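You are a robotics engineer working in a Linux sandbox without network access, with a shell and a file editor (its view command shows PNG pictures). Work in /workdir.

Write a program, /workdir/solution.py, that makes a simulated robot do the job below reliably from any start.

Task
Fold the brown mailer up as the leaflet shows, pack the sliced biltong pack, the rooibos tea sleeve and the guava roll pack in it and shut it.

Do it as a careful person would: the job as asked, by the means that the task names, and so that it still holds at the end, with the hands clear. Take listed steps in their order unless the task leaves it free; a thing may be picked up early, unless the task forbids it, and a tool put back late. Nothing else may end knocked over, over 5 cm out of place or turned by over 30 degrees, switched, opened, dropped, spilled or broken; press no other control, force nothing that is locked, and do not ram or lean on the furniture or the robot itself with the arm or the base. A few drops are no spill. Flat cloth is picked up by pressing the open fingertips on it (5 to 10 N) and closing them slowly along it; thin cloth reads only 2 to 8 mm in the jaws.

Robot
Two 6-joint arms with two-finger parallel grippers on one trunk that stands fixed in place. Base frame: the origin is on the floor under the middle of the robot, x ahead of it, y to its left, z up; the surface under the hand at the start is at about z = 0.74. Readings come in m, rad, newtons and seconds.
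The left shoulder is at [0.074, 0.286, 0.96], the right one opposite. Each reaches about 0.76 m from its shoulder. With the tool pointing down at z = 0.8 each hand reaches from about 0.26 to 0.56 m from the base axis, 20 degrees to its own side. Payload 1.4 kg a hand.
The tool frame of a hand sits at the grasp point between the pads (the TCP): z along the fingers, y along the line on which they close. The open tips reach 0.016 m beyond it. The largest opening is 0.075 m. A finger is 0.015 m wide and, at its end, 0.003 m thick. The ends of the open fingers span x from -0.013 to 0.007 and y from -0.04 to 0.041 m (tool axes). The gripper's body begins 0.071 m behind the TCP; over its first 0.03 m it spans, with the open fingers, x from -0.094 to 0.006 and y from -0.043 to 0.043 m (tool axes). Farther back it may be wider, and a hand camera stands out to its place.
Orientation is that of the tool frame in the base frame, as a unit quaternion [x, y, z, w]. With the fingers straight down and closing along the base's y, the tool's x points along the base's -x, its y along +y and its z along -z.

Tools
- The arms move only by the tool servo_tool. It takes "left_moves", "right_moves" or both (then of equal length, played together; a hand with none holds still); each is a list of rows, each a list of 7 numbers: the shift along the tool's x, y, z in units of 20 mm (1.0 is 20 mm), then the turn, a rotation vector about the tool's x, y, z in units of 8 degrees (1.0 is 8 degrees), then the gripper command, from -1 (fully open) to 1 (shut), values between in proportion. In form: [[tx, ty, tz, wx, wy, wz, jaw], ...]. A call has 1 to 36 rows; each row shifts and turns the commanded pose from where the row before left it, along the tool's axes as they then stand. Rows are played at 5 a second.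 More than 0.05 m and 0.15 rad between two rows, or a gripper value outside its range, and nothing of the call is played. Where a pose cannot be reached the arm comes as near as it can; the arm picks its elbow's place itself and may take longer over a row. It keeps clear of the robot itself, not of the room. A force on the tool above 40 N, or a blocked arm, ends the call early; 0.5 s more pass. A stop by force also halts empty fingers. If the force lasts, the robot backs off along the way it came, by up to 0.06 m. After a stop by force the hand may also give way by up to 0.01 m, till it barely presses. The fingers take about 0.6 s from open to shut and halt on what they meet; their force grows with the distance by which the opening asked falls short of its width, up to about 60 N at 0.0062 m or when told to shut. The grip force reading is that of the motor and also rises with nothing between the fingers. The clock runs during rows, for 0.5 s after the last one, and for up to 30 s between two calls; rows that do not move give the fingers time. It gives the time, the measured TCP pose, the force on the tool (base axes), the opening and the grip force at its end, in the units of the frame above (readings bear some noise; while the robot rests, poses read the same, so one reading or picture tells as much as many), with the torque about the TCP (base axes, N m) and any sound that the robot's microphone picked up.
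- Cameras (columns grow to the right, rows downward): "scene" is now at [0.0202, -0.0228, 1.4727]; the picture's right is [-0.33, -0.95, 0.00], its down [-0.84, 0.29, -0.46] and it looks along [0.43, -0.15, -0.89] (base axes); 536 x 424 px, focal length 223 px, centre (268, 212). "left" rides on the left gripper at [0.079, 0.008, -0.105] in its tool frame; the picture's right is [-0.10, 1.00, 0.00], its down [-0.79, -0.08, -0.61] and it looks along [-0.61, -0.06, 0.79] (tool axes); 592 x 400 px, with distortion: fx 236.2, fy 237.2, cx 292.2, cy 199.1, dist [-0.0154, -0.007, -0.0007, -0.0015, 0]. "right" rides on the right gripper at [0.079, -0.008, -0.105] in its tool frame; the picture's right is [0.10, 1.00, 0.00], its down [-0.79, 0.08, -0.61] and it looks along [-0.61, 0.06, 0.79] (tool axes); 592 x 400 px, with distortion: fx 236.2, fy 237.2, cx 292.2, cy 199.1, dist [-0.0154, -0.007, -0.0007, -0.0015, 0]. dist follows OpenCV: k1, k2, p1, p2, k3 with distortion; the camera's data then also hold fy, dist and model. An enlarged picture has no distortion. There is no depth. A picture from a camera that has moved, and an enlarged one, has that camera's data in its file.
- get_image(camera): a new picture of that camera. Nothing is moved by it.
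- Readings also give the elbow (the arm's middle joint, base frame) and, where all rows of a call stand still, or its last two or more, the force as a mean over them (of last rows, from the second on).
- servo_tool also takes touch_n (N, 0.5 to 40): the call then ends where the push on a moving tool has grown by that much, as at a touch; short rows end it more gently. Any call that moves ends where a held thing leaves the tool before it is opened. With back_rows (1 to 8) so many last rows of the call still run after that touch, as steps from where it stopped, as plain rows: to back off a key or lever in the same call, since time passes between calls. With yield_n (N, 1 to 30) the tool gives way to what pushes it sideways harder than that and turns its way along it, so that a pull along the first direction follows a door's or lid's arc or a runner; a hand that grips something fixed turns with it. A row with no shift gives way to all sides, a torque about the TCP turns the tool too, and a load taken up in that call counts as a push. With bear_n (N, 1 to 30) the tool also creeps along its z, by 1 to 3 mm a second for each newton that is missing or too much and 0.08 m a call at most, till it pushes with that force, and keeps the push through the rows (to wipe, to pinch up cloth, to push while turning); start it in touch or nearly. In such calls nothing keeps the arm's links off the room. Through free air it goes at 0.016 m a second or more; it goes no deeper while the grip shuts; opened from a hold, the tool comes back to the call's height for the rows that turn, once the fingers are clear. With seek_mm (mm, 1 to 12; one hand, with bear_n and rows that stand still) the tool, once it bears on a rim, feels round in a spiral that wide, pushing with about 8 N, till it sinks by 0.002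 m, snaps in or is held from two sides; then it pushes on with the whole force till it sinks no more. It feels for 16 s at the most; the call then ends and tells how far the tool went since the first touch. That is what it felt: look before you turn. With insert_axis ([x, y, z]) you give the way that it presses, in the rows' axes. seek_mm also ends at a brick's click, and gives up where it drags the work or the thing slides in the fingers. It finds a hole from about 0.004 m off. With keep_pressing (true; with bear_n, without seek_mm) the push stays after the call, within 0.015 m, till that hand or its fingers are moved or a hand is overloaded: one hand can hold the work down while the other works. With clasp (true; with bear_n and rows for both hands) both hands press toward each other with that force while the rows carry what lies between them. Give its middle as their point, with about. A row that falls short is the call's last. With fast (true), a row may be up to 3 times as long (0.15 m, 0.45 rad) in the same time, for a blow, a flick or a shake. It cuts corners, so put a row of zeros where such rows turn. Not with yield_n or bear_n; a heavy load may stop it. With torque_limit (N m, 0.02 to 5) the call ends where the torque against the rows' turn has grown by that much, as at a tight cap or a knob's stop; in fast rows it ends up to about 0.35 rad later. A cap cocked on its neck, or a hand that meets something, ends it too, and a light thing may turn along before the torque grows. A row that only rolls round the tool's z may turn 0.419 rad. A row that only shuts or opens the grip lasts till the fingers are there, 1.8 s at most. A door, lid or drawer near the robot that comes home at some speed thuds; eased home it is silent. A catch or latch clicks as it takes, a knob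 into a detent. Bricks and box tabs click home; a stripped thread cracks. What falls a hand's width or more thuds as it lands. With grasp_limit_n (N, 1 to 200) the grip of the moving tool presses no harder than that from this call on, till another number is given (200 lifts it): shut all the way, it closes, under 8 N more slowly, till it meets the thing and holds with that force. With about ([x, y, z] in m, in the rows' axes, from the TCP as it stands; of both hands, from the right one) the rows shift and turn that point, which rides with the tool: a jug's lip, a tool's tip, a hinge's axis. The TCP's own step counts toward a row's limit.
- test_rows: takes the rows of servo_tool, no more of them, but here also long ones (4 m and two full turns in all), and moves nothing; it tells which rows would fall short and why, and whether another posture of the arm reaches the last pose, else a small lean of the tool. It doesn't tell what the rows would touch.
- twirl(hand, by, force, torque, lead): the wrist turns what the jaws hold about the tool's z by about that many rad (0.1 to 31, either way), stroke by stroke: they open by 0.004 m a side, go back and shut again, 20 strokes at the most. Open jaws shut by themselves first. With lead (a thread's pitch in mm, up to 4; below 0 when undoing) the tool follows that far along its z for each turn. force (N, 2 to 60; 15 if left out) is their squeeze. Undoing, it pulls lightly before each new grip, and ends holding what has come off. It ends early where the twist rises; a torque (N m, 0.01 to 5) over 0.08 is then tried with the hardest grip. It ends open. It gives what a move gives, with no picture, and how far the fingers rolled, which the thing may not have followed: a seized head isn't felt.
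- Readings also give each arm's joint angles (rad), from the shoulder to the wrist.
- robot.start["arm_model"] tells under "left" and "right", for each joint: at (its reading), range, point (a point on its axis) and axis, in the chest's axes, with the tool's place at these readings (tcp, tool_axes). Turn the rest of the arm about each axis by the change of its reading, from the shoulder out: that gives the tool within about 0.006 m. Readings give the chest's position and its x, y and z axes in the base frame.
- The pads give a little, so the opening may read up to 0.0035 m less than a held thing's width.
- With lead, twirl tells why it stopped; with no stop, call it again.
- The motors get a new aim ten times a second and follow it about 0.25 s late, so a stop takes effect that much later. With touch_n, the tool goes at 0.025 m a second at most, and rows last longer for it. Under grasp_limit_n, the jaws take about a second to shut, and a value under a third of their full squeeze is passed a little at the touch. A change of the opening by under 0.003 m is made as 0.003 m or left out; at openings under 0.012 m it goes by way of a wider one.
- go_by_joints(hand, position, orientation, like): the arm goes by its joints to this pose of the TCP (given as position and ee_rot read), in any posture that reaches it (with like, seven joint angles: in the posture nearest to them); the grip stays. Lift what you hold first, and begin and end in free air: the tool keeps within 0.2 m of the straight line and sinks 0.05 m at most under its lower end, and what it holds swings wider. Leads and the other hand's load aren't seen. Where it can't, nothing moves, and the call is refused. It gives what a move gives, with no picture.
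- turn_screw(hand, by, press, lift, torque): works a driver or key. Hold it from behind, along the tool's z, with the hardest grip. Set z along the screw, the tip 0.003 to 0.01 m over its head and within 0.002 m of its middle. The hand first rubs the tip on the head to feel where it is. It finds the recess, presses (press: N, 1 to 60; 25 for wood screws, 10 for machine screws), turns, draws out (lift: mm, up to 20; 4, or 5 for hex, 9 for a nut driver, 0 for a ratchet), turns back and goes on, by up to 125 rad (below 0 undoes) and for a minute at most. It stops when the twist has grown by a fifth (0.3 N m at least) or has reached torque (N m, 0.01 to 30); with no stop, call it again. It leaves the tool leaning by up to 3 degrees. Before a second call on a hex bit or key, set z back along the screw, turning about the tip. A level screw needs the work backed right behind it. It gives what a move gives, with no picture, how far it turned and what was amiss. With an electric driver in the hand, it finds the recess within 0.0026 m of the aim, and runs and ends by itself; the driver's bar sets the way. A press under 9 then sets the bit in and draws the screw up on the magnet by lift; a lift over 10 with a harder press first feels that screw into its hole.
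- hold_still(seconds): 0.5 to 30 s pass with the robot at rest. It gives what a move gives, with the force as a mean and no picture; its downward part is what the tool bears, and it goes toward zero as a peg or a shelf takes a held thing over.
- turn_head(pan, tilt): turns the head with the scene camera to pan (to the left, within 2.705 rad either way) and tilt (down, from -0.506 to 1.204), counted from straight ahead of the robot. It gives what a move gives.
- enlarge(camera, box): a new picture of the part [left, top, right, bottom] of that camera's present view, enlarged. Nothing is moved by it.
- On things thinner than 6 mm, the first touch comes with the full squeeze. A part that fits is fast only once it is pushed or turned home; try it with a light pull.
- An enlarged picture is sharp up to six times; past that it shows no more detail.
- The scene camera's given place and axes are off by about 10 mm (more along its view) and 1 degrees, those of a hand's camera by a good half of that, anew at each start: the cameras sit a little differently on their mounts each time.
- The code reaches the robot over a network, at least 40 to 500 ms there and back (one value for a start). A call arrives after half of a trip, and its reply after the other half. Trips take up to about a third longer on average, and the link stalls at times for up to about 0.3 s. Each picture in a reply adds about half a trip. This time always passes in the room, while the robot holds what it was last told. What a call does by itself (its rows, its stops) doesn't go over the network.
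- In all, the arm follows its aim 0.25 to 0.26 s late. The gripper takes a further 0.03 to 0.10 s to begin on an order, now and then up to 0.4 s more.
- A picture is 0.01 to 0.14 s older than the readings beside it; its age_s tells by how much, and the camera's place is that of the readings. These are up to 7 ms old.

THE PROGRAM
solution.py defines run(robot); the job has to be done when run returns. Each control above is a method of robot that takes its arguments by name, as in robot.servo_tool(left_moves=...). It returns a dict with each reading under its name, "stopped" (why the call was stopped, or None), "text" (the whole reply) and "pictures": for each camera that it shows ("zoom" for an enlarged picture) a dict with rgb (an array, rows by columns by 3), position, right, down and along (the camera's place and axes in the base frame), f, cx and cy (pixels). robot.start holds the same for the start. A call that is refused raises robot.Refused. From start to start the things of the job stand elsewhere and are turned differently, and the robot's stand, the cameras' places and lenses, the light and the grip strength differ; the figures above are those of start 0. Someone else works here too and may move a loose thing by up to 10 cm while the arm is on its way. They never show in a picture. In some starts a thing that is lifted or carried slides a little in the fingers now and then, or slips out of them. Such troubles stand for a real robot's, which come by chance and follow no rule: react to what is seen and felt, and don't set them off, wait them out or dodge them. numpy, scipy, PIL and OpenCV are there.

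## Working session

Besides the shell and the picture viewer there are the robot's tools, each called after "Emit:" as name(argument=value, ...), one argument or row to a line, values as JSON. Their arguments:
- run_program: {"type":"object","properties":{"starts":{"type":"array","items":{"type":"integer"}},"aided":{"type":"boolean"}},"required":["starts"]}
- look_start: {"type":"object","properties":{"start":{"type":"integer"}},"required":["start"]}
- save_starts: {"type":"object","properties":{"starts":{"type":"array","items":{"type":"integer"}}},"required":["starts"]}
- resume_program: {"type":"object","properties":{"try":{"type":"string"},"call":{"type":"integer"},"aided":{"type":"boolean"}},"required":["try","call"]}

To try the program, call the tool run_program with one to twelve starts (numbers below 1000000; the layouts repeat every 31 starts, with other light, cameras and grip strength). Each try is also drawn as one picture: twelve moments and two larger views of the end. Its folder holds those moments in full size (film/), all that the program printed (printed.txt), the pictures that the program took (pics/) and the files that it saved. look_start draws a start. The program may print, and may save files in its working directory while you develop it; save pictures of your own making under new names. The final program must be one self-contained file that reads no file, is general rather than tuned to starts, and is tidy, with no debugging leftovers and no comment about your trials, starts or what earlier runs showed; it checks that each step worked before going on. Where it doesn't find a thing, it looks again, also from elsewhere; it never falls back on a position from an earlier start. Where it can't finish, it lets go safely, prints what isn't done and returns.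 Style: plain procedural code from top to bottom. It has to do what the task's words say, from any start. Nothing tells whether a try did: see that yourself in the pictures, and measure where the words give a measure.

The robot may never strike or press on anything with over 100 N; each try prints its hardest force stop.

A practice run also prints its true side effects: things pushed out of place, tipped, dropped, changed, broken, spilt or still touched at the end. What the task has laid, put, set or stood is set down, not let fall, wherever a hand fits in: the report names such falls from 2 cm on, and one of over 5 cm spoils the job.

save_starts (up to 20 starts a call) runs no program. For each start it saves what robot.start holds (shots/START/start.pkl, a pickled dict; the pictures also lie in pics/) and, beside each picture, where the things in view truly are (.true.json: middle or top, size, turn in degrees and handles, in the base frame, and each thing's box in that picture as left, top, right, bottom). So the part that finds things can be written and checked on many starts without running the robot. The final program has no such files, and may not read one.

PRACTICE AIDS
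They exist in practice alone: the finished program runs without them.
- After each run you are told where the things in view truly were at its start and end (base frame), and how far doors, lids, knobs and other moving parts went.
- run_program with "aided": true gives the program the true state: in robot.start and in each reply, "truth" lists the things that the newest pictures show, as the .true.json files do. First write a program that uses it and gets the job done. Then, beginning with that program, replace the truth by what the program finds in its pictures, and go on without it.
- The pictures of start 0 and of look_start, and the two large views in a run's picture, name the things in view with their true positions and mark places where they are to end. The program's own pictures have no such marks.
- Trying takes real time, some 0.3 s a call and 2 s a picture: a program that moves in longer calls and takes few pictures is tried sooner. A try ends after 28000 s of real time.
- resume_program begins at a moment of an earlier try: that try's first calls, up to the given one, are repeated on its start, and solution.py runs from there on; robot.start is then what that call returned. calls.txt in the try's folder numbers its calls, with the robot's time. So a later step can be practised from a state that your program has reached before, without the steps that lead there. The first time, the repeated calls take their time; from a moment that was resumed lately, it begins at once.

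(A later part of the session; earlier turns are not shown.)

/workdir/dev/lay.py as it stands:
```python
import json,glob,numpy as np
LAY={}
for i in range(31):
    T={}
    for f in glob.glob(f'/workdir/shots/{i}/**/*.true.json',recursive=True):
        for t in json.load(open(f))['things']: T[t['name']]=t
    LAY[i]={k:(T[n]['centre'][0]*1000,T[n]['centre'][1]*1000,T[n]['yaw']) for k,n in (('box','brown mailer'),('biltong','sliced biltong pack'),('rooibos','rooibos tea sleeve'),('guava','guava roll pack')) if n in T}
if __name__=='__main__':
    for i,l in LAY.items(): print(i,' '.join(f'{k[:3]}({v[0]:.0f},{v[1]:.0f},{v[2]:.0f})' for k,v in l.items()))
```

```bash
cd /workdir && cat src/d_setup.py src/dd_aside.py src/h_run.py
```

```text
# ---------------------------------------------------------------- getting ready

def own_side(hand, x, y, z, lean_x=0, lean_in=0, camera=180, width=0):
    """A waypoint in the room, given as for the left hand and mirrored for the right one."""
    s = -SIDE[hand]
    return aim((x, s * y, z), (lean_x, -s * lean_in), s * camera, width)


def eased(waypoint, back=0.0, up=0.0, width=None):
    """A waypoint without its push, drawn back along the fingers and raised."""
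    frame = pose((0, 0, up)) @ waypoint[0] @ pose((0, 0, -back))
    return frame, waypoint[1] if width is None else float(width), NO_PUSH


def here(hand):
    return true_pose(hand, job[hand]['q']), job[hand]['width'], NO_PUSH


def above(waypoint, height):
    return eased(waypoint, up=max(0, height - apply(waypoint[0], (0, 0, 16))[2]))


def go_to(targets, height=60):
    """Take hands up from where they are and across to points above their targets."""
    move({hand: [here(hand), above(here(hand), height), above(target, height)] for hand, target in targets.items()},
         250, by_joints=True)


def bear_on(hand, waypoint):
    """Push down at a waypoint till the hand rests on something; gives how much higher than expected that is."""
    rise = 0
    for _ in range(4):
        move({hand: [(pose((0, 0, rise)) @ waypoint[0],) + waypoint[1:]]}, 40)
        miss = (hand_pose(hand) - here(hand)[0])[2, 3]
        rise += miss
        if miss > -1.5:
            break
    return rise


def insist(step, failure, tries=4):
    """Repeat a step till it tells that it has worked."""
    if not any(step() for _ in range(tries)):
        raise GiveUp(failure)


def stand_back(hands=HANDS, posture=(330, 300, 170, 0, 15, 160), height=110):
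    go_to({hand: own_side(hand, *posture) for hand in hands}, height)


LOOKOUTS = ((260, 460, 210, 10, 0, 170), (330, 300, 170, 0, 0, 180),
            (380, 200, 200, 20, 0, 130), (330, 450, 150, 0, -15, 200))


def wake_up():
    """Send both arms to a known pose beside the work and turn the head to the table."""
    for hand in HANDS:
        take_over(hand, own_side(hand, 330, 330, 190)[0])
        send_outright(hand)
    call('turn_head', pan=0.0, tilt=1.1)


def locate_box(yaws):
    """Find the box anew in a picture of the whole scene; tells whether it was found."""
    job['scene'] = photo('scene')
    place = find_box(job['scene'], the_box(), yaws)
    if place:
        expect({'x': place['x'], 'y': place['y']}, 20)
        expect({'yaw': wrap(place['yaw'] + 90) - 90}, 4)
        observe(job['scene'])
    return bool(place)


def locate_blank():
    """Find the flat blank anew, if need be with the arms in other places."""
    for posture in LOOKOUTS:
        if locate_box(range(0, 360, 5)):
            return
        stand_back(posture=posture, height=130)
    raise GiveUp('the flat mailer was not found')


def look(*hands, instead=()):
    """Update the belief from a close-up of the scene and from these hands' cameras.

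    instead lists other angles that some creases may have; one of them is taken if it fits the pictures better.
    """
    for _ in range(3):
        shapes = [{**the_box(), **angles} for angles in ({}, *instead)]
        corners = np.vstack([corners for shape in shapes for corners in outlines(shape)])
        views = [close_up(np.r_[corners - (30, 30, 0), corners + (30, 30, 0)])] + [photo(hand) for hand in hands]
        scores = [sum(coverage(view, shape) @ (1, -1) for view in views) for shape in shapes]
        best = np.argmax(np.r_[scores[0] + 500, scores[1:]])
        card, bare = coverage(views[0], shapes[best])
        D('  look', [int((score - scores[0]) / 100) for score in scores[1:]], f'card {card / 100:.0f} bare {bare / (card + bare + 1):.3f}')
        if bare < 0.12 * (card + bare):
            if best:
                expect(instead[best - 1], 8)
            may_have_slid(4 + 100 * bare / (card + bare), 1.5 + 30 * bare / (card + bare))
            for view in views:
                observe(view)
            ERR()
            return
        locate_box(the_box()['yaw'] + np.arange(-45, 46, 5))
    raise GiveUp('the mailer does not look as it should')


def calibrate():
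    """Look at the flat blank from many postures to learn where the hands truly are; tells whether that has worked."""
    first_belief()
    locate_blank()
    fits = 0
    for posture in ((330, 140, 120, 0, 0, 180), (400, 120, 90, 0, 25, 90), (450, 130, 100, 25, 15, 130),
                    (330, 100, 70, 0, 45, 180), (430, 150, 90, -10, 10, 60), (390, 110, 60, 35, 15, 170)):
        move({hand: [own_side(hand, *posture)] for hand in HANDS}, 250, by_joints=True)
        fits += sum(observe(photo(hand)) for hand in HANDS)
    stand_back()
    card, bare = coverage(photo('scene'), the_box())
    D('  calibrated', fits, bare / (card + bare + 1)); ERR('cal')
    return fits > 7 and bare < 0.04 * (card + bare)


# ---------------------------------------------------------------- laying the blank square

TURNING_POINT = vec(425, 20, 0)
BLANK_MIDDLE = vec(0, 40, 0)


def gaps_to_blank(place, points):
    """How far points of the table lie from the flat blank, were it at this place."""
    shapes = [corners[:, :2].astype(np.float32) for corners in outlines({**place, **dict.fromkeys(CREASES, 0)})]
    return vec(*[-max(cv2.pointPolygonTest(shape, point[:2], True) for shape in shapes) for point in points])


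def note_obstacles():
    """Note what stands at the back of the table, as the leaflet does, and choose the work place."""
    pale = cv2.morphologyEx(from_above(photo('scene'), 'pale'), cv2.MORPH_OPEN, np.ones((3, 3))) > 0.5
    points = GRID[pale & (abs(GRID[..., 0] - 710) < 90) & (abs(GRID[..., 1]) < 220)].astype(float)
    job['obstacles'] = points[gaps_to_blank(the_box(), points) > 15]
    job['place'] = free_place(400, 15)
    D('  places', len(job['obstacles']), [free_place(*p)['y'] - p[1] for p in ((400, 15), (455, 30), (350, 0))])


def free_place(x, y):
    """The place nearest to this one, to either side, at which the blank keeps clear of the obstacles."""
    places = [{'x': x, 'y': y + shift, 'yaw': -90 + 0.08 * shift} for shift in sorted(range(-90, 91, 10), key=abs)]
    return max(places, key=lambda place: min([10, *gaps_to_blank(place, job['obstacles'])]))


def next_stroke(box):
    """The shift of the blank's middle, and the turn about it, that take it on toward the work place."""
    angle = wrap(job['place']['yaw'] - box['yaw'])
    goal = TURNING_POINT if abs(angle) > 45 else apply(box_frame(job['place']), BLANK_MIDDLE)
    shift = goal - apply(box_frame(box), BLANK_MIDDLE)
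    distance = np.linalg.norm(shift)
    most = np.interp(distance, (50, 100), (45, 12))
    return shift * min(1, 80 / max(distance, 1)), np.clip(angle, -most, most)


def pressing(hand, point, push=(0, 0, 0)):
    """Shut fingertips on a point of the room, leaning away from the shoulder as far as is needed to reach it."""
    out = (point - shoulder(hand))[:2]
    lean = np.interp(np.linalg.norm(out), (360, 440, 520, 600), (10, 18, 30, 42))
    return aim(point, lean * unit(out), 180 + 15 * SIDE[hand], push=push)


def drag_blank(shift, angle):
    """Slide the blank under two pressing hands; they go farther, as they slip on it."""
    middle = apply(box_frame(the_box()), BLANK_MIDDLE)
    shift, angle = 1.1 * shift + 7 * shift / max(np.linalg.norm(shift), 7), 1.4 * angle + np.clip(3 * angle, -9, 9)
    grasp = np.clip(vec(410, 0, 0) - middle - shift / 2, -35, 35) + vec(0, 0, THICK)
    ways = {}
    for hand in HANDS:
        spoke = grasp + turn(0, 0, -angle / 2) @ vec(0, -95 * SIDE[hand], 0)
        points = [middle + shift * part + turn(0, 0, angle * part) @ spoke for part in np.linspace(0, 1, 5)]
        pulls = [3 * unit(b - a + 1e-6) - vec(0, 0, 7) for a, b in zip(points, points[1:])]
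        first, last = pressing(hand, points[0]), pressing(hand, points[-1])
        ways[hand] = ([eased(first, up=8), pressing(hand, points[0], (0, 0, -7))]
                      + [pressing(hand, point, pull) for point, pull in zip(points, pulls[:1] + pulls)]
                      + [pressing(hand, points[-1], (0, 0, -7)), last, eased(last, up=25)])
    go_to({hand: way[0] for hand, way in ways.items()}, 50)
    move(ways, 70)


def lay_square():
    """Bring the flat blank to the work place, with its front wall toward the robot."""
    for stroke in range(20):
        shift, angle = next_stroke(the_box())
        if np.linalg.norm(shift) < 10 and abs(angle) < 3 + stroke / 6:
            return
        drag_blank(shift, angle)
        stand_back(height=50)
        locate_blank()
        T('dragged')
    raise GiveUp('the flat mailer could not be laid square')


# ---------------------------------------------------------------- clearing the work place

PITCH = 10


def seen_on_table(names):
    """Look over the table, with the arms in one place after another; tells whether all these packs were found."""
    best = {name: (0.35, None) for name in names}
    for posture in LOOKOUTS:
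        stand_back(posture=posture, height=130)
        for hand in HANDS:
            side = [(x, -SIDE[hand] * y, 0) for x in (170, 730) for y in (40, 680)]
            for view in (close_up(side), photo(hand)):
                for name in names:
                    best[name] = max(best[name], find_pack(view, name), key=lambda found: found[0])
        if all(score > 0.7 for score, _ in best.values()):
            break
    job['spots'].update({name: spot for name, (_, spot) in best.items() if spot is not None})
    D('survey', {n[:7]: (round(s, 2), p) for n, (s, p) in best.items()})
    return all(spot is not None for _, spot in best.values())


def survey(names):
    insist(lambda: seen_on_table(names), 'not found: ' + ' or '.join(names), 2)


def nearer_hand(spot):
    return 'left' if spot[1] > 0 else 'right'


def look_down(name, pose_for):
    """Hover over a pack till the hand's camera sees it where it was thought to lie; gives the hand."""
    for _ in range(4):
        spot = job['spots'][name]
        hand = nearer_hand(spot)
        go_to({hand: eased(pose_for(hand, spot), 55, width=75)}, 60)
        score, found = find_pack(keep(photo(hand), 'pk'), name)
        D('  look_down', name[:7], round(score, 2), found, None if found is None else found - spot)
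        if score < 0.35 or np.linalg.norm((found - spot)[:2]) > 140:
            survey([name])
            continue
        job['spots'][name] = found
        if np.linalg.norm((found - spot)[:2]) < 20 and abs(wrap((found - spot)[2], 180)) < 15:
            return hand
    raise GiveUp(f'the {name} could not be seen from above')


def on_pack(frame, camera, height, width=0.0, down=0.0):
    """Fingers on either long side of a pack that lies along the camera's bearing, at the origin of a frame."""
    toward = vec(cos(camera), sin(camera), 0)
    return aim(10 * toward + vec(0, 0, height), -PITCH * toward, camera, width, push=(0, 0, -down), frame=frame)


def ease_of(hand, waypoint):
    """How far a pose, and the way down to it, keep from the joints' limits and from the robot's body."""
    rooms = [min(room, q[2] - 45) for q, room in (joints_for(hand, eased(waypoint, back)[0]) for back in (0, 55))]
    return min(*rooms, (apply(waypoint[0], (100, 0, -130))[0] - 170) / 3, (waypoint[0][0, 3] - 200) / 3)


def grasp_at(hand, spot, width=75, down=0.0):
    """The easier of the two ways to take a pack at a spot."""
    return max((on_pack(pose((*spot[:2], 0)), camera, 2, width, down) for camera in (spot[2], spot[2] + 180)),
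               key=lambda waypoint: ease_of(hand, waypoint))


def pack_rim(name, spot):
    length, width, _ = PACKS[name]
    return apply(spot_frame(spot), rim_of([mirrored([(length / 2, -width / 2), (length / 2, width / 2)])], 12)[0])


def gap_to_others(name, points):
    """How near points come to the other packs on the table."""
    gaps = [np.linalg.norm(np.maximum(abs(apply(np.linalg.inv(spot_frame(spot)), points)[..., :2])
                                      - vec(*PACKS[other][:2]) / 2, 0), axis=-1).min(-1)
            for other, spot in job['spots'].items() if other != name]
    return np.min(gaps + [np.full(points.shape[:-2], 1000)], axis=0)


def lies_well(name, spot, clear, margin=0):
    """Whether a pack at this spot is that far to the side of the work place, and easy to take."""
    rim, hand = pack_rim(name, spot), nearer_hand(spot)
    return (abs(rim[:, 1] - job['place']['y']).min() > clear + margin and abs(spot[1]) < 540 - margin
            and gap_to_others(name, rim) > 22 + margin and ease_of(hand, grasp_at(hand, spot)) > 10 + margin / 3)


def gaps_on_way(name, shift):
    """How near a pack comes to the others at ten points of a straight slide."""
    return gap_to_others(name, pack_rim(name, job['spots'][name]) + np.linspace(0.1, 1, 10)[:, None, None] * shift)


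def better_spot(name, clear):
    """The nearest spot at which a pack would lie well, if possible with a free way to it and room to spare."""
    spot = job['spots'][name]
    shifts = [vec(x, np.sign(spot[1]) * y, spot[2]) - spot for x in range(260, 560, 10) for y in range(200, 530, 10)]
    costs = [np.linalg.norm(shift) + 600 * np.mean(gaps_on_way(name, shift) < 6) for shift in shifts]
    for _, i, margin in sorted((cost + extra, i, margin) for i, cost in enumerate(costs)
                               for margin, extra in ((18, 0), (9, 150))):
        if lies_well(name, spot + shifts[i], clear, margin):
            return spot + shifts[i]
    raise GiveUp(f'there is no room for the {name}')


def on_top_of(hand, spot, camera, height=17, push=(0, 0, 0)):
    """Shut fingertips on the middle of a pack."""
    out = spot[:2] - shoulder(hand)[:2]
    lean = np.interp(np.linalg.norm(out), (250, 360, 440, 520, 600), (0, 10, 18, 30, 42))
    return aim((*spot[:2], height), lean * unit(out), camera, push=push)


def easy_bearing(hand, spots):
    """A bearing of the camera with which a hand can press on all these spots."""
    return max(range(60, 301, 15), key=lambda camera: np.mean(
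        [min(ease_of(hand, on_top_of(hand, spot, camera)), 25) for spot in spots]) - abs(camera - 180) / 100)


def about_to_press(hand, spot):
    return on_top_of(hand, spot, easy_bearing(hand, [spot]))


def slide_pack(name, clear):
    """Press on a pack and slide it to a better spot."""
    hand = look_down(name, about_to_press)
    start, end = job['spots'][name], better_spot(name, clear)
    way = unit(end - start)
    spots = np.linspace(start, end + 6 * way, 5)
    camera = easy_bearing(hand, spots)
    move({hand: [on_top_of(hand, start, camera, height) for height in (45, 26)]}, 70)
    height = 17 + bear_on(hand, on_top_of(hand, start, camera, push=(0, 0, -6)))
    D('  slide', name[:7], start, end, camera, round(height, 1))
    move({hand: [on_top_of(hand, spot, camera, height - 1, 3 * way - (0, 0, 6)) for spot in spots]
          + [on_top_of(hand, spots[-1], camera, height + up, (0, 0, -down)) for up, down in ((0, 5), (0, 0), (25, 0))]}, 70)
    brushed = gaps_on_way(name, end - start).min() < 8
    job['spots'][name] = end
    for other in [name] + [other for other in job['spots'] if brushed and other != name]:
        look_down(other, about_to_press)


def put_aside(names, clear):
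    """Slide packs till each lies that far to the side of the work place, and is easy to take."""
    for _ in range(4 * len(names)):
        amiss = [name for name in names if not lies_well(name, job['spots'][name], clear)]
        if not amiss:
            return
        slide_pack(max(amiss, key=lambda name: abs(job['spots'][name][1])), clear)
    raise GiveUp('the packs could not be moved out of the way')


# ---------------------------------------------------------------- the job

def get_ready():
    wake_up()
    insist(calibrate, 'the hands could not be located in the pictures', 3); T('start')


def clear_work_place():
    note_obstacles()
    survey(list(PACKS))
    put_aside(list(PACKS), 325); PK()


def place_blank():
    stand_back()
    locate_blank()
    lay_square()
    look(); T('square')


def stand_down():
    """Set down what is held, let go of the mailer and take both hands clear."""
    put_back()
    loose = {hand: eased(here(hand), width=max(30, job[hand]['width'])) for hand in HANDS}
    move({hand: [waypoint] * 3 + [eased(waypoint, 70)] for hand, waypoint in loose.items()}, 60)
    stand_back(height=200)


STEPS = (('finding the mailer', get_ready),
         ('clearing the work place', clear_work_place),
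         ('laying the mailer square', place_blank),
         ('folding the back ears', start_creases),
         ('raising the front wall', raise_front_wall),
         ('folding the front ears', fold_front_ears),
         ('raising the back wall', raise_back_wall),
         ('locking the sides', fold_sides),
         ('packing', pack),
         ("folding the lid's wings and flap", fold_lid),
         ('shutting the lid', shut_lid))


def run(robot):
    job.clear()
    job.update(robot=robot, reply=robot.start, astray=set(), clicks=0, spots={}, held=None)
    first_belief()
    for hand in HANDS:
        take_over(hand)
    for done, (_, step) in enumerate(STEPS):
        try:
            step()
        except (GiveUp, robot.Refused) as trouble:
            stand_down()
            print(f'Stopped: {trouble}.  Not done:', ', '.join(name for name, _ in STEPS[done:]) + '.')
            return
    print('The mailer is folded, packed and shut.')
```

```bash
cd /workdir && cat src/f_pack.py src/g_lid.py; cat dev/harness.py; cat dev/lg.sh
```

```text
# ---------------------------------------------------------------- packing

def holds(hand, name):
    return abs(read_width(hand) - PACKS[name][1] + 1) < 5


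def take_pack(hand, name):
    """Grip a pack by its long sides and lift it; tells whether that has worked."""
    ready = grasp_at(hand, job['spots'][name])
    move({hand: [eased(ready, up=30), ready]}, 60)
    if (hand_pose(hand) - ready[0])[2, 3] > 9:
        return False
    job['held'] = hand, name
    move({hand: [eased(settle(hand, ready), width=0)] * 8}, 60, grasp_limit_n=15); T('gripped', [hand]); PK()
    return holds(hand, name) and carry(hand, name, [eased(ready, up=30, width=0)], 60)


def carry(hand, name, way, speed, **options):
    return move({hand: way}, speed, again=False, **options) and holds(hand, name)


def in_box(hand, x, z, width=0.0, down=0.0):
    """A hand with a pack over the box, x out from its middle; it leans to the front to keep the wrist off the lid."""
    frame = box_frame(the_box()) @ pose((SIDE[hand] * x, 9, 0), turn(10, 0, 0))
    return on_pack(frame, outward(hand), z, width, down)


def lay_in(hand, name, height):
    """Carry the held pack over the side of the box and set it down at that height; tells whether it got there."""
    if not carry(hand, name, [in_box(hand, 290, 38)], 150, by_joints=True):
        return False
    look()
    if not carry(hand, name, [in_box(hand, x, z) for x, z in ((210, 38), (200, 102), (0, 102), (0, height + 18))], 80):
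        return False
    T('over', [hand]); PK()
    move({hand: [in_box(hand, 0, height + 7, down=4)] * 2 + [in_box(hand, 0, height + 6)]}, 40); T('down', [hand]); PK()
    if miss_at_box(hand)[2] > 18:
        return False
    loose = PACKS[name][1] + 8
    move({hand: [in_box(hand, 0, height + 6, loose)] * 4 + [in_box(hand, 0, 105, loose)]}, 80); T('out', [hand]); PK()
    job['held'] = None
    return True


def put_back():
    """Set a pack that is still in a hand down where it was taken from."""
    if job['held'] and holds(*job['held']):
        hand, name = job['held']
        resting = grasp_at(hand, job['spots'][name], 0, 3)
        go_to({hand: resting}, 110)
        move({hand: [eased(resting, up=20), resting]}, 60)
        move({hand: [eased(resting, width=75)] * 3 + [eased(resting, 55, width=75)]}, 60)
    job['held'] = None


def lies_in_box(hand, name, height):
    """Whether the hand, from over the box, sees a pack on top of what was there."""
    move({hand: [above(here(hand), 110), in_box(hand, 0, 110, 62)]}, 100)
    length, width, thickness = PACKS[name]
    top = apply(box_frame(the_box()), [(x * length, y * width + 5, height + thickness)
                                       for x in np.linspace(-0.4, 0.4, 17) for y in np.linspace(-0.4, 0.4, 9)])
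    share = np.nanmean(seen(keep(photo(hand), 'in'), OWN_COLOUR[name], top))
    D('  in box', name[:7], round(share, 2))
    move({hand: [in_box(hand, 290, 120, 75)]}, 150)
    return share > 0.35


def pack_one(name, height):
    """Lay a pack in the box, on what reaches up to that height; tells whether it lies there."""
    put_aside([name], 170)
    hand = look_down(name, grasp_at)
    if not (take_pack(hand, name) and lay_in(hand, name, height)):
        put_back()
        move({hand: [eased(here(hand), width=75)] * 3 + [above(eased(here(hand), width=75), 60)]}, 60)
        if seen_on_table([name]):
            return False
    return lies_in_box(hand, name, height)


def pack():
    height = THICK
    for name in PACKS:
        insist(lambda: pack_one(name, height), f'the {name} could not be packed')
        del job['spots'][name]
        height += PACKS[name][2]


# ---------------------------------------------------------------- the lid

def on_flap(hand, lid, flap, width=0.0, down=0.0):
    """A firm grip on the end of the tuck flap, the hand lying in the flap's plane; down pushes along the lid."""
    s = SIDE[hand]
    frames = shaped({'lid': lid, 'flap': flap})
    axes = frames['flap'][:3, :3] @ turn(-90, 0, 0) @ turn(0, 53 * s, 0) @ turn(0, 0, outward(hand) + 180) @ FLIP
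    tool = pose(apply(frames['flap'], (s * 36, 296, 0)), axes) @ pose((0, 0, -16))
    box = box_frame(the_box())
    return box @ tool, float(width), np.r_[-down * box[:3, :3] @ frames['lid'][:3, 1], 0, 0, 0]


def round_wing(hand, angle, gap=0.0, force=0.0):
    """Shut fingertips on the outer face of a lid's wing."""
    s, wing = SIDE[hand], hand + ' wing'
    frame = shaped({wing: angle})[wing]
    tip = apply(frame, (s * 140, 207, -THICK / 2 - gap - np.interp(angle, (0, 90, 170), (8, 7, 3))))
    return at_box(tip, (-32 * s, np.interp(angle, (0, 90), (5, 26))), push=force * frame[:3, 2], camera=outward(hand))


def beside_lid(hand):
    return at_box((SIDE[hand] * 190, -50, 220), (-40 * SIDE[hand], 10), 40, camera=outward(hand))


def take_flap(hand):
    """Grip the flap and hold the lid straight and upright by it."""
    def attempt():
        ready = on_flap(hand, the_box()['lid'], the_box()['flap'], 40)
        move({hand: [beside_lid(hand), eased(ready, 55)]}, 250, by_joints=True)
        if pinch(hand, ready):
            return True
        let_go(hand, 40, 60)
        look(hand)
    insist(attempt, f'the {hand} hand could not grip the flap')
    move({hand: [on_flap(hand, 0, 0, down=8)]}, 60)
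    expect({'lid': 0, 'flap': 0}, 2)


def crease_wing(hand):
    """While the other hand holds the lid, swing a wing round onto it; tells whether it stands square when let go."""
    wing = hand + ' wing'
    start = the_box()[wing]
    ready = round_wing(hand, start, 16)
    move({hand: [eased(beside_lid(hand), width=0), eased(ready, 70)]}, 250, by_joints=True)
    move({hand: [eased(ready, 70), ready]}, 100); SH(-60, 30, (0, 40, 170), 520)
    move({hand: [round_wing(hand, angle, 0, 2.8) for angle in np.linspace(start, 175, 11)] + [round_wing(hand, 180, 0, 4)]}, 70); T('swept', HANDS); SH(-90, 30, (0, 40, 170), 520)
    call('hold_still', seconds=3)
    move({hand: [round_wing(hand, angle, 4) for angle in (145, 125, 100, 75)] + [eased(round_wing(hand, 70, 8), 70)]}, 120)
    stand_square(OTHER[hand])
    expect({wing: 96}, 6); T(wing)
    look(hand, instead=[{wing: 0}, {wing: 45}])
    return the_box()[wing] > 70


def stand_square(hand):
    """Bring the lid forward and upright again, so that a box that has tipped back stands on its floor."""
    move({hand: [on_flap(hand, 10, 0, down=4), on_flap(hand, 0, 0, down=6)]}, 60); T('square', [hand])
    still_holding(hand)


def fold_wings():
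    """Crease both wings of the lid; the left hand is left holding the flap."""
    look()
    take_flap('right'); T('flap held', HANDS)
    insist(lambda: crease_wing('left'), 'the left wing could not be folded')
    take_flap('left'); T('flap held', HANDS); SH(-90, 30, (0, 40, 170), 520)
    let_go('right', 40, 60)
    insist(lambda: crease_wing('right'), 'the right wing could not be folded')


def bend_flap():
    """With the flap in the left hand, bend it forward, then bring the lid half way down."""
    def held(lid, flap, down, moment, shear):
        return twisting(on_flap('left', lid, flap, 0, down), moment, shear * vec(0, cos(lid), sin(lid)))
    weight = at_box((100, -42, 76), (-35, 0), push=(0, 0, -12), camera=outward('right'))
    move({'right': [eased(weight, 90)]}, 250, by_joints=True)
    move({'right': [eased(weight, up=20), eased(weight, up=3), weight]}, 80); T('weight', HANDS)
    move({'left': [held(-10, 15, 6, 0.15, 2.5), held(-20, 45, 6, 0.15, 3.5), held(-25, 75, 6, 0.15, 3.8), held(-27, 106, 6, 0.15, 3.8)]}, 60)
    T('bent', ['left']); SH(-170, 15, (0, 0, 150), 520)
    move({'left': [held(-14, 80, 6, 0.1, 1.5), held(0, 56, 6, 0, -0.5)]}, 100)
    move({'right': [eased(weight, up=15), eased(weight, 90)]}, 100)
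    move({'left': [held(15, 48, 6, 0, -2), held(28, 40, 6, 0, -2.4), held(42, 30, 5, -0.1, -4)]}, 60)
    T('forward', ['left']); SH(-170, 15, (0, 0, 150), 520)
    move({'left': [held(20, 52, 3, 0, 0), on_flap('left', 20, 52, 40), on_flap('left', 20, 52, 40)]}, 80)
    move({'left': [eased(here('left'), 80)]}, 100); T('off', ['left'])
    expect({'lid': 15, 'flap': 53}, 5)
    look(instead=[{'lid': 0, 'flap': 0}])
    if the_box()['flap'] < 25:
        raise GiveUp('the flap could not be folded')


def fold_lid():
    fold_wings()
    bend_flap()


def on_lid(lid, force=0.0):
    """The right hand's shut fingertips on the lid's outer face."""
    frame = shaped({'lid': lid})['lid']
    return at_box(apply(frame, (0, 134.4 + 92, -THICK / 2)), (-20, 10), push=force * frame[:3, 2], camera=outward('right'))


def over_corner(lid, flap, lever, push=(0, 0, 0)):
    """The right hand astride the crease between lid and flap, one fingertip on the flap and one on the lid."""
    frames = shaped({'lid': lid, 'flap': flap})
    reach = min(62, np.sqrt(72 ** 2 - (lever * sin(flap)) ** 2) - lever * cos(flap))
    front = apply(frames['flap'], (-35, 253.7 + lever, -THICK / 2))
    span = apply(frames['lid'], (-35, 253.7 - reach, -THICK / 2)) - front
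    lean = max(np.interp(lid, (15, 40), (12, -5)), np.degrees(np.arctan2(span[2], span[1])))
    return twisting(aim((0, 0, 0), (-32, 0), outward('right'), np.linalg.norm(span), 1,
                        frame=box_frame(the_box()) @ pose(front, turn(lean, 0, 0))), 0, push)


def behind_box(gap=0.0, force=0.0):
    """The left hand's shut fingertips as a stop behind the box."""
    return at_box((-38, 61.5 + THICK / 2 + 4 + gap, 45), (52, -16), push=(0, -force, 0), camera=outward('left'))


def rear_finger(waypoint, width, shift=(0, 0, 0), push=(0, 0, 0)):
    """The hand opened about its finger on the lid, and shifted in the box's axes."""
    frame = pose(box_frame(the_box())[:3, :3] @ vec(*shift)) @ waypoint[0] @ pose((0, (width - waypoint[1]) / 2, 0))
    return twisting((frame, float(width), NO_PUSH), 0, push)


def tuck_flap():
    """Bend the flap in behind the front wall while the lid comes most of the way down; tells whether it went in."""
    lid, flap = the_box()['lid'], the_box()['flap']
    half = max(lid + 3, 36)
    ready = over_corner(lid, flap, 46)
    move({'left': [beside_lid('left'), at_box((-170, 85, 80), (48, -5), camera=outward('left'))],
          'right': [eased(beside_lid('right'), up=40), eased(ready, up=55)]}, 250, by_joints=True); T('over', HANDS)
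    move({'right': [eased(ready, up=55), eased(ready, up=8), over_corner((lid + half) / 2, (flap + 76) / 2, 46, (0, 0.5, -1.5)),
                    over_corner(half, 76, 46, (0, 1.5, -1.5))]}, 50); T('half', HANDS); SH(-170, 15, (0, 0, 150), 520)
    move({'left': [eased(behind_box(12), 30), behind_box()]}, 100); T('stop', HANDS)
    move({'right': [over_corner(42, 96, 46, (0, 3, -2)), over_corner(46, 114, 45, (0, 3.5, -3))],
          'left': [behind_box(0, 1), behind_box(0, 1.5)]}, 30); T('pushed', HANDS); SH(-170, 15, (0, 0, 150), 520)
    move({'right': [over_corner(56, 114, 45, (0, 3.5, -4))]}, 30); T('edge', HANDS)
    low = over_corner(70, 110, 33, (0, 2, -6.5))
    move({'right': [over_corner(66, 112, 40, (0, 3, -6)), low]}, 30); T('in', HANDS); SH(-170, 15, (0, 0, 150), 520)
    move({'right': [rear_finger(low, 75, push=(0, -1, -5))] * 2, 'left': [behind_box()]}, 30); T('opened', HANDS); SH(-170, 15, (0, 0, 150), 520)
    move({'right': [rear_finger(low, 75, (0, -4, 5)), rear_finger(low, 75, (0, -10, 70))],
          'left': [behind_box(15), eased(behind_box(20), 60)]}, 60); T('off', HANDS); SH(-170, 15, (0, 0, 150), 520)
    move({hand: [eased(beside_lid(hand), up=40)] for hand in HANDS}, 250, by_joints=True)
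    expect({'lid': 72, 'flap': 102}, 6)
    look(*HANDS, instead=[{'lid': lid, 'flap': flap} for lid, flap in ((20, 55), (42, 60), (60, 55))]); T('looked')
    return the_box()['lid'] > 55 and the_box()['flap'] > 80


def press_lid():
    """Press the lid home; tells whether it stays down."""
    lid = the_box()['lid']
    move({'right': [eased(on_lid(lid), up=40)]}, 250, by_joints=True)
    move({'right': [eased(on_lid(lid), up=25), on_lid(lid), on_lid(90, 4), on_lid(90, 12)]}, 60); T('shut', HANDS)
    move({'right': [on_lid(90), eased(on_lid(90), up=60)]}, 60); T('free', HANDS)
    move({'right': [eased(beside_lid('right'), up=40)]}, 250, by_joints=True)
    call('hold_still', seconds=5)
    expect({'lid': 90, 'flap': 90}, 3)
    look(*HANDS, instead=[{'lid': 72, 'flap': 102}]); T('looked')
    return the_box()['lid'] > 84


def shut_lid():
    insist(tuck_flap, 'the flap could not be tucked in')
    insist(press_lid, 'the lid does not stay shut')


# ======== development harness
import builtins, pickle, os, sys
np.set_printoptions(precision=1, suppress=True, linewidth=220)
_log = open('log.txt', 'w')
def print(*a, **k): builtins.print(*a, file=_log, flush=True, **k)
D = print
_call, _observe, _move, _make_view = call, observe, move, make_view
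TRACK = []
TN = {'front wall': 'front', 'back wall': 'back', 'lid': 'lid', 'tuck flap': 'flap'}
for _h in HANDS: TN.update({f'{_h} {a}': f'{_h} {b}' for a, b in (('outer wall', 'outer'), ('wall top', 'top'), ('inner wall', 'inner'), ('front ear',) * 2, ('back ear',) * 2, ('lid wing', 'wing'))})
def true_box(things=None):
    T = {t['name']: t for t in (things or job.get('truth', []))}; box = job.setdefault('tbox', {k: 0. for k in BOX_KEYS}); m = T.get('brown mailer')
    for n, k in TN.items():
        if 'brown mailer ' + n in T: box[k] = T['brown mailer ' + n]['now']
    if m:
        box.update(x=m['centre'][0] * 1000, y=m['centre'][1] * 1000, yaw=m['yaw']); job['ttilt'] = (m['tilt'], round(m['centre'][2] * 1000 - 741))
        A = [(0, 0)]; B = [m['centre'][:2]]
        for n, k in TN.items():
            t = T.get('brown mailer ' + n)
            if t and 'pivot' in t and PANELS[k][0] == 'floor': A.append(PANELS[k][1]); B.append(t['pivot'][:2])
        if len(A) > 3:
            A = np.array(A) @ [1, 1j]; B = np.array(B) @ [1000, 1000j]; e = ((B - B.mean()) * (A - A.mean()).conj()).sum(); box['yaw'] = np.degrees(np.angle(e))
    return dict(box)
def call(name, **k):
    r = _call(name, **k); job['n'] = job.get('n', 0) + 1
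    if 'truth' in r: job['truth'] = r['truth']; true_box()
    if name == 'servo_tool':
        extra = [l for l in r['text'].split('\n') if l and not l.startswith(('left_', 'right_', 'clock', 'chest', 'head', 'stops so', 'stopped in')) and ('joints allow' not in l or 'reach' in l)]
        if r['stopped'] or extra: print(f'  ![{job["n"]}]', r['stopped'], extra)
    return r
def move(ways, *a, **k):
    for h, w in ways.items():
        m = min(joints_for(h, p[0])[1] for p in w)
        if m < 1.5: print(f'  IK [{job.get("n",0)+1}]', h, round(m, 1), min((joints_for(h, p[0]) for p in w), key=lambda t: t[1])[0])
    ok = _move(ways, *a, **k)
    for h in ways: TRACK.append((job['n'], h, job[h]['q'], job[h]['aim'], job[h]['drag'], job[h]['sent'], job[h]['push'], read_joints(h), job['reply'][h + '_contact_force'], job['reply'][h + '_moment']))
    return ok
def overlay(view, camera, box, scale=1):
    im = cv2.resize(view['rgb'], None, fx=scale, fy=scale, interpolation=cv2.INTER_CUBIC)
    for u, v in view['edges'][0]: cv2.circle(im, (int((u + .5) * scale), int((v + .5) * scale)), 0, (0, 255, 0), -1)
    for u, v in silhouette(view, camera, box)[2]: cv2.circle(im, (int((u + .5) * scale), int((v + .5) * scale)), 0 if scale < 1.5 else 1, (255, 0, 0), -1)
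    return im
def observe(view, *a, **k):
    pickle.dump({'view': {n: view[n] for n in ('source', 'rgb', 'lens', 'given', 'q') if n in view}, 'mean': job['mean'], 'spread': job['spread'], 'tbox': dict(job.get('tbox', {}))}, open(f'obs{job["n"]:03d}.pkl', 'wb'))
    ok = _observe(view, *a, **k); c, b, hits, ch, sd = view['fit']
    print(f'  obs[{job["n"]}] {view["source"][0]} {"ok" if ok else "BAD"} {hits}/{len(view["edges"][0])} cam{ch[:6]} box{ch[6:9]}', ' '.join(f'{short(n)}={b[n]:.0f}' for n, s in zip(CREASES, sd[9:]) if s > 1.5))
    cv2.imwrite(f'obs{job["n"]:03d}.jpg', overlay(view, c, b)[..., ::-1])
    return ok
def short(n): return n if ' ' not in n else n[0].upper() + ''.join(w[0] for w in n.split()[1:])
def T(tag='', hands=()):
    b = true_box(); o = f'[{job.get("n")}] {tag} ({b["x"]:.0f},{b["y"]:.0f},{b["yaw"]:.1f})' + (f' tilt{job["ttilt"]}' if job.get('ttilt', (0, 0))[0] else '') + ' ' + ' '.join(f'{short(n)}={b[n]:.0f}' for n in CREASES if abs(b[n]) >= 1.5)
    F = np.linalg.inv(box_frame(b if b['x'] else the_box()))
    for h in hands:
        o += f' | {h[0]} tip{apply(F @ hand_pose(h), (0, 0, 16))} e{F[:3, :3] @ (hand_pose(h) - true_pose(h, job[h]["q"]))[:3, 3]} F{F[:3, :3] @ vec(*job["reply"][h + "_contact_force"])} w{read_width(h):.1f}'
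    print(o); return b
def use_truth(place=True, creases=True):
    b = true_box()
    if place: expect({k: b[k] for k in ('x', 'y')}, 0.4); expect({'yaw': b['yaw']}, 0.2)
    if creases: expect({k: b[k] for k in CREASES}, 0.2)
def checkpoint(tag=''):
    pickle.dump({k: v for k, v in job.items() if k not in ('robot', 'reply')}, open(f'state{job["n"]:03d}.pkl', 'wb')); print(f'== checkpoint {job["n"]} {tag} t={job["reply"]["clock"]:.0f}')
def begin(robot):
    job.clear(); job.update(robot=robot, reply=robot.start, n=0, astray=set(), clicks=0)
    if globals().get('STATES'):
        extra = 'left_position' not in robot.start
        if extra: job['reply'] = robot.hold_still(seconds=0.5)
        import base64; job.update(pickle.loads(base64.b64decode(STATES[min(STATES, key=lambda t: abs(t + extra - job['reply']['clock']))]))); job['n'] += extra; job.setdefault('obstacles', []); job.setdefault('place', {'x': 400, 'y': 15, 'yaw': -90})
        return True
    job['truth'] = robot.start.get('truth', []); first_belief()
    for h in HANDS: take_over(h)
    return False
def zoom(point=None, half=70):
    b = the_box(); c = job['scene']; p = vec(b['x'], b['y'], 40) if point is None else apply(box_frame(b), point)
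    (u, v), _ = project(c, c['given'], p); hh = half * 424 / 536; u = np.clip(u, half, 536 - half); v = np.clip(v, hh, 424 - hh)
    return call('enlarge', camera='scene', box=[int(u - half), int(v - hh), int(u + half), int(v + hh)])['pictures']['zoom']
def SH(*a, **k): pass
def stepwise():
    """play every multi-waypoint move one waypoint at a time, with a report"""
    global move
    whole = move
    def move(ways, *a, **k):
        n = max(map(len, ways.values())); ok = True
        if n < 4 or k.get('grasp_limit_n'): return whole(ways, *a, **k)
        for i in range(n):
            ok = whole({h: [w[min(i, len(w) - 1)]] for h, w in ways.items()}, *a, **k); T(f'.{i}', list(ways))
            if not ok: break
        return ok
def keep(view, tag):
    pickle.dump({'view': {n: view[n] for n in ('source', 'rgb', 'lens', 'given', 'q') if n in view}, 'mean': job['mean'], 'truth': job.get('truth')}, open(f'{tag}{job["n"]:03d}.pkl', 'wb')); return view
def ERR(tag=''):
    b, t = the_box(), true_box(); print(f'  ERR {tag}', vec(*[wrap(b[k] - t[k]) for k in ('x', 'y', 'yaw')]), ' '.join(f'{short(n)}:{b[n]:.0f}/{t[n]:.0f}' for n in CREASES if abs(b[n] - t[n]) > 4))
def PK():
    F = np.linalg.inv(box_frame(true_box()))
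    print('     ', ' '.join(f"{t['name'][:3]}{apply(F, room_point(t['centre']))} {wrap(t['yaw'] - true_box()['yaw'], 180):.0f}/{t.get('tilt', 0):.0f}" for t in job.get('truth', []) if t['name'] in PACKS))

_ERR = ERR
def ERR(tag=''):
    _ERR(tag); b, t = the_box(), true_box()
    if job.get('truth') and globals().get('STRICT', 1) and any(abs(b[n] - t[n]) > 25 for n in CREASES): raise GiveUp('dev: belief is off')

def one_by_one(ways, *a, **k):
    n = max(map(len, ways.values()))
    for i in range(n):
        ok = move({h: [w[min(i, len(w) - 1)]] for h, w in ways.items()}, *a, **k); T(f'.{i}', list(ways))
        if not ok: return False
    return True
#!/bin/bash
# lg.sh RUN [from-regex] [lines]: compact log
cat /workdir/runs/$1/log.txt | /workdir/dev/f.sh | { if [ -n "$2" ]; then sed -n "/$2/,\$p"; else cat; fi; } | sed -E 's/cam\[[^]]*\] //; s/np.float64//g; s/np\.(float32|int64)//g' | cut -c1-${W:-190} | head -${3:-70}
```

```bash
cd /workdir && ls runs | tail -8; W=260 dev/lg.sh 085_start6 "" 50; cat dev/f.sh; cat dev/strip.py
```

```text
081_start6
081_start7
081_start8
081_start9
082_start4
083_start6
084_start4
085_start6
[193] raised (397,2,-91.1) lid=-11 Lt=13 Lfe=96 Lw=-2 Ro=76 Rt=47 Ri=15 Rfe=102 | r tip[106.3 -3.8 92.2] e[ 0.6 0.1 -0.6] F[ 1.7 -3.3 0. ] w73.8
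[194] .0 (397,2,-91.3) lid=-11 Lt=13 Lfe=96 Lw=-2 Ro=90 Rt=54 Ri=15 Rfe=102 | r tip[79.4 -6.8 73. ] e[-0.2 -2.7 -3.1] F[ 1.3 -1.5 1.7] w73.8
[195] .1 (397,2,-91.4) lid=-11 Lt=13 Lfe=96 Lw=-2 Ro=90 Rt=75 Ri=16 Rfe=102 | r tip[79. -7.4 58.4] e[-0.2 -3.4 -3.5] F[ 1.4 -1.5 1.8] w67.2
[196] .2 (397,3,-91.6) lid=-11 Lt=13 Lfe=96 Lw=-2 Ro=90 Rt=96 Ri=15 Rfe=102 | r tip[82.3 -7.8 49.4] e[-0.7 -4.1 -2.3] F[ 3. -2.1 1.6] w53.9
[197] .3 (397,3,-91.9) lid=-11 Lt=13 Lfe=96 Lw=-2 Ro=90 Rt=99 Ri=33 Rfe=96 | r tip[85.5 -6.5 40.9] e[-1.2 -3.4 -0.6] F[ 2.5 -1.5 2.6] w43.7
[198] .4 (397,3,-91.9) lid=-11 Lt=13 Lfe=96 Lw=-2 Ro=90 Rt=99 Ri=49 Rfe=94 | r tip[89.1 -5.6 32.8] e[-2. -2.6 -2.2] F[ 2.6 -2.6 3.4] w35.3
[199] .5 (396,3,-91.9) lid=-11 Lt=13 Lfe=96 Lw=-2 Ro=90 Rt=99 Ri=62 | r tip[93.7 -4.9 30.5] e[-2. -3. 0.4] F[ 2.5 -1.5 4.9] w25.2
[200] .6 (406,1,-87.0) lid=-11 Lt=13 Lfe=96 Lw=-4 Ro=90 Rt=98 Ri=63 | r tip[95.4 -1.8 29.3] e[-0.2 -3.8 8.3] F[ 1.5 -4.8 10.7] w25.2
[201] backed off (406,2,-87.5) lid=-10 Lt=13 Lfe=96 Lw=-4 Ro=90 Rt=57 Ri=33 
 look [-448, -361, -170, -67, -87] card 732 bare 0.030
 obs[203] s ok 952/1392 box[6.6 0.6 2.9] Lt=12 Li=3 Ro=53 Rt=46 Ri=43 
 obs[203] r ok 319/591 box[-0. -0. 0.] Lt=12 Li=3 Rt=49 Ri=41 
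 ERR [-3.7 -4. 0. ] Lw:0/-4 Ro:52/90 Rt:49/57 Ri:41/33
#!/bin/sh
sed -E -e 's/front=(89|90|91) back=(89|90|91)//; s/Lo=(89|90) Lt=(8[2-9]|9[0-9]) Li=[0-9]+ Lfe=(89|90|91) Lbe=(89|90|91)//; s/Ro=(89|90) Rt=(8[2-9]|9[0-9]) Ri=[0-9]+ Rfe=(89|90|91) Rbe=(89|90|91)//; s/[LR][fb]e=(8[5-9]|9[0-3]) ?//g; s/ \(the readings are from.*//; s/; the commanded pose is now.*//; s/biltong>rooibos:[0-9]* //; s/floor>biltong:[0-9]* //; s/rooibos>guava:[0-9]*//; s/  +/ /g' | grep -v '^ *$'
"""build the final solution.py: src without the debugging calls"""
import ast, glob, re, sys
src = ''.join(open(f).read() for f in sorted(glob.glob('/workdir/src/[a-y]*_*.py'), key=lambda f: f.encode()))
DEBUG = {'D', 'T', 'SH', 'PK', 'ERR'}
lines = src.split('\n'); cuts = []
for node in ast.walk(ast.parse(src)):
    if isinstance(node, ast.Expr) and isinstance(node.value, ast.Call) and getattr(node.value.func, 'id', '') in DEBUG:
        assert node.lineno == node.end_lineno; cuts.append((node.lineno - 1, node.col_offset, node.end_col_offset, ''))
    if isinstance(node, ast.Call) and getattr(node.func, 'id', '') == 'keep':
        cuts.append((node.lineno - 1, node.col_offset, node.end_col_offset, ast.get_source_segment(src, node.args[0])))
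for i, a, b, new in sorted(cuts, reverse=True): lines[i] = lines[i][:a] + new + lines[i][b:]
out = []
for i, l in enumerate(lines):
    if any(c[0] == i for c in cuts):
        l = re.sub(r'[;\s]+$', '', l)
        if not l.strip(): continue
    out.append(l)
text = '\n'.join(out).replace('except job[\'robot\'].Refused as refusal:', 'except job[\'robot\'].Refused:')
text = re.sub(r"\n *view\['fit'\] = .*", '', text)
ast.parse(text); open(sys.argv[1] if len(sys.argv) > 1 else '/workdir/solution.py', 'w').write(text)
print(len(out), 'lines;', 'long:', [i + 1 for i, l in enumerate(text.split('\n')) if len(l) > 125], 'semi:', [i + 1 for i, l in enumerate(text.split('\n')) if '; ' in l and '"""' not in l and '#' not in l])
```

```bash
cd /workdir && W=260 dev/lg.sh 081_start8 "checkpoint.*raise_back" 40; python dev/lay.py
```

```text
== checkpoint 185 raise_back_wall t=369
[188] raised (408,-4,-91.0) lid=-12 Lt=12 Li=3 Lfe=94 Ro=76 Rt=50 Ri=13 Rfe=95 | r tip[ 99.6 -14.5 93.7] e[-0.2 0.1 1.1] F[ 1.6 -1.1 3.2] w73.6
[189] rolled (408,-4,-91.2) lid=-12 Lt=12 Li=3 Lfe=94 | l tip[-103.5 22.6 27.9] e[ 2. -1.6 -1.9] F[ 0.9 -1.2 14.3] w2.2 | r tip[85.7 -7.4 16.6] e[-5.4 1.1 3.6] F[-0.6 -0.7 1.8] w38.5
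[190] squeezed (409,-3,-90.6) lid=-12 Lt=12 Li=3 Lfe=94 Ro=90 Rt=69 Ri=111 | r tip[96.3 -5.8 17.7] e[-2.5 -5.2 0.9] F[-2.3 1.2 1.3] w8.5
[193] slid (410,-3,-90.6) lid=-12 Lt=12 Li=3 Lfe=94 Ro=90 Rt=74 Ri=106 | r tip[ 98.6 -11.7 7.1] e[ -0.3 -10. -0.6] F[-0.9 -3.3 25.9] w8.8
 ![194] None ['heard: click, click']
[194] loose (410,-3,-90.6) lid=-12 Lt=12 Li=3 Lfe=94 | r tip[ 97.1 -11.1 6.8] e[-1.7 -9.3 -0.9] F[-1.5 -2. 26.2] w12.8
[196] left off (410,-3,-90.6) front=90 back=88 lid=-12 Lt=12 Li=3 Lbe=84 | l tip[-102.8 -9.3 72.8] e[ 1.2 0.5 -0.9] F[ 0.3 2.1 -0.5] w36.2 | r tip[97. -3.7 14.6] e[-1.8 -2.3 4.7] F[ 1.4 -0.2 10.7] w8.8
 look [] card 521 bare 0.014
 obs[198] s ok 944/1379 box[2.1 1.5 0.2] lid=-4 Lt=12 Li=3 Lfe=94
 obs[198] l ok 343/552 box[-0. -0. 0.] Lt=12 Li=3 Lfe=94
 ERR [-12.2 2.2 0.8] lid:-4/-12 Lfe:94/88 Rt:85/90 Ri:95/90 Rfe:96/90
[201] raised (410,-3,-90.0) front=90 back=88 lid=-2 Lo=86 Lt=39 Li=12 | l tip[-100.4 -16.7 92.5] e[ 2.9 -0.1 -0.2] F[-1.7 -0.7 -1.2] w73.6
[202] rolled (410,-3,-90.2) front=90 back=88 lid=-2 | l tip[-89. -9.6 15.2] e[5.8 1.4 2.2] F[ 0.7 -0.4 2.4] w37.6 | r tip[96.8 -4.2 14.6] e[-2. -2.3 4.7] F[-0.1 0.1 8.9] w8.8
[203] squeezed (411,-4,-90.6) front=90 back=88 lid=-2 Lo=90 Lt=70 Li=110 | l tip[-102. -9.4 16.9] e[ 0.7 -6.3 0.2] F[0.2 1. 2.9] w8.8
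 ![206] None ['heard: click, click']
[206] slid (411,-4,-90.6) front=90 back=88 lid=-2 Lo=90 Lt=81 Li=100 | l tip[-105.2 -9.9 8.5] e[-2.2 -7.1 0.7] F[-2.5 -2.3 27.2] w9.2
[209] tops (411,-4,-91.0) lid=-2 | l tip[-99.4 -30.7 74.4] e[ 0.8 -3.2 -1.6] F[ 1.2 0.3 19.5] w0.0 | r tip[ 95.3 -28.8 74.1] e[ 0.5 -5.2 -1.8] F[-1.9 0.3 18.6] w0.0
[210] free (411,-4,-91.0) lid=-2 | l tip[-269.1 -61.1 128.5] e[ 2.9 -2.1 -1.5] F[ 0.3 -3. 0. ] w0.0 | r tip[267.3 -49.3 130.4] e[-0.5 -1.6 0.4] F[ 0.4 -3. -0.7] w0.0
 look [-103, -104] card 617 bare 0.019
 obs[213] s ok 1280/1657 box[ 1.4 -0. -0.5] 
 obs[213] l ok 482/791 box[-0.2 0.1 -0. ] 
 obs[213] r ok 363/649 box[-0.1 0. -0. ] 
 ERR [-12.1 3.3 0.7] Li:90/86
== checkpoint 213 fold_sides t=429
 look_down sliced 1.0 [507.3 444.5 105.8] [-4.2 0.1 0.9]
[218] gripped (411,-4,-90.6) | l tip[-439.5 94.5 1.5] e[ 0.5 0. -0.5] F[ 1.1 -0.9 3.5] w56.0
 sli[-451.1 106.2 9. ] 17/0 roo[442. 97.7 9. ] 6/0 gua[358.4 -37.2 8. ] 81/0
 look [] card 620 bare 0.003
 obs[221] s ok 1287/1695 box[ 0.2 -0.2 0. ] 
 ERR [-11.9 3.1 0.7] Li:90/86
[222] over (411,-4,-90.5) | l tip[-13.1 -9.1 18.2] e[-0.1 -2.4 -2.3] F[-0.5 1. 0.1] w55.8
 sli[ 3. 2. 24.] -0/10 roo[442.1 97.1 9. ] 6/0 gua[358.4 -37.7 8. ] 81/0
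[223] down (409,-4,-90.3) | l tip[-13.7 -7. 11.7] e[-0.6 -4.3 3.1] F[-1.6 -1.3 -0.5] w56.0
 sli[ 2. 4. 16.] -1/9 roo[442.5 97.5 9. ] 5/0 gua[358.2 -37. 8. ] 80/0
[224] out (408,-4,-90.4) | l tip[-13.5 -19.1 100.2] e[-0.4 -0.8 -3.2] F[ 0. -0.4 -1.6] w63.9
 sli[ 3.9 7. 11. ] -1/0 roo[442.3 99.2 9. ] 5/0 gua[358.3 -35.4 8. ] 80/0
 in box sliced 0.64
 look_down rooibos 1.0 [ 494.4 -440.6 95.8] [-4.6 2.6 0.1]
[232] gripped (408,-4,-90.4) | r tip[426.1 88.2 2.2] e[-0. -0.3 0.2] F[-0.9 -0.2 1.3] w53.1
0 box(308,-52,-102) bil(455,271,92) roo(233,-474,-103) gua(523,-303,61)
1 box(389,39,-75) bil(335,503,-155) roo(583,-203,-106) gua(344,-294,34)
2 box(361,14,-107) bil(558,387,-91) roo(556,-289,-100) gua(405,-294,154)
3 box(371,-25,-34) bil(289,293,-149) roo(462,-441,-165) gua(266,-334,-141)
4 box(382,-36,142) bil(544,344,31) roo(449,-388,174) gua(405,-491,40)
5 box(481,88,155) bil(420,362,151) roo(412,-312,-142) gua(251,-397,-51)
6 box(514,-60,46) bil(399,354,126) roo(636,-269,-148) gua(453,-332,68)
7 box(253,-46,-85) bil(499,287,8) roo(469,-277,167) gua(306,-370,-74)
8 box(335,-72,-85) bil(660,237,-78) roo(500,-406,-114) gua(523,-275,170)
9 box(289,-123,-102) bil(356,348,42) roo(552,-387,-5) gua(410,-477,-50)
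10 box(449,6,-41) bil(479,329,-158) roo(545,-336,-143) gua(372,-393,12)
11 box(275,-123,-67) bil(461,260,-170) roo(515,-447,170) gua(243,-427,123)
12 box(461,-57,61) bil(308,228,31) roo(495,-388,152) gua(286,-487,118)
13 box(302,-104,-75) bil(481,413,-61) roo(462,-472,-4) gua(229,-426,118)
14 box(440,78,-64) bil(314,469,-47) roo(301,-386,-14) gua(317,-187,-126)
15 box(361,-124,-104) bil(619,269,-106) roo(360,-538,67) gua(575,-371,61)
16 box(444,93,41) bil(295,449,49) roo(365,-279,158) gua(215,-270,-47)
17 box(352,-110,-111) bil(400,258,118) roo(479,-383,142) gua(493,-521,70)
18 box(426,-124,-76) bil(460,325,-40) roo(602,-276,15) gua(338,-476,-16)
19 box(346,-83,-56) bil(411,283,41) roo(401,-418,30) gua(254,-420,-123)
20 box(338,-5,-90) bil(489,254,97) roo(555,-252,84) gua(264,-362,-164)
21 box(354,-49,-76) bil(349,402,150) roo(243,-285,-177) gua(477,-331,67)
22 box(429,38,156) bil(252,271,-27) roo(470,-454,80) gua(253,-362,-176)
23 box(380,-112,-90) bil(539,203,106) roo(356,-645,47) gua(221,-440,-77)
24 box(424,77,-144) bil(221,192,-93) roo(503,-441,102) gua(281,-569,79)
25 box(367,-148,-88) bil(485,152,163) roo(481,-424,35) gua(306,-581,-137)
26 box(364,18,-109) bil(476,338,4) roo(521,-291,32) gua(232,-412,-163)
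27 box(556,16,86) bil(523,322,41) roo(414,-418,138) gua(322,-225,112)
28 box(298,25,-99) bil(547,372,175) roo(553,-378,57) gua(405,-347,118)
29 box(405,-14,-89) bil(619,365,-82) roo(627,-298,152) gua(371,-407,-63)
30 box(342,-125,-32) bil(425,257,-53) roo(429,-388,87) gua(223,-427,-34)
```

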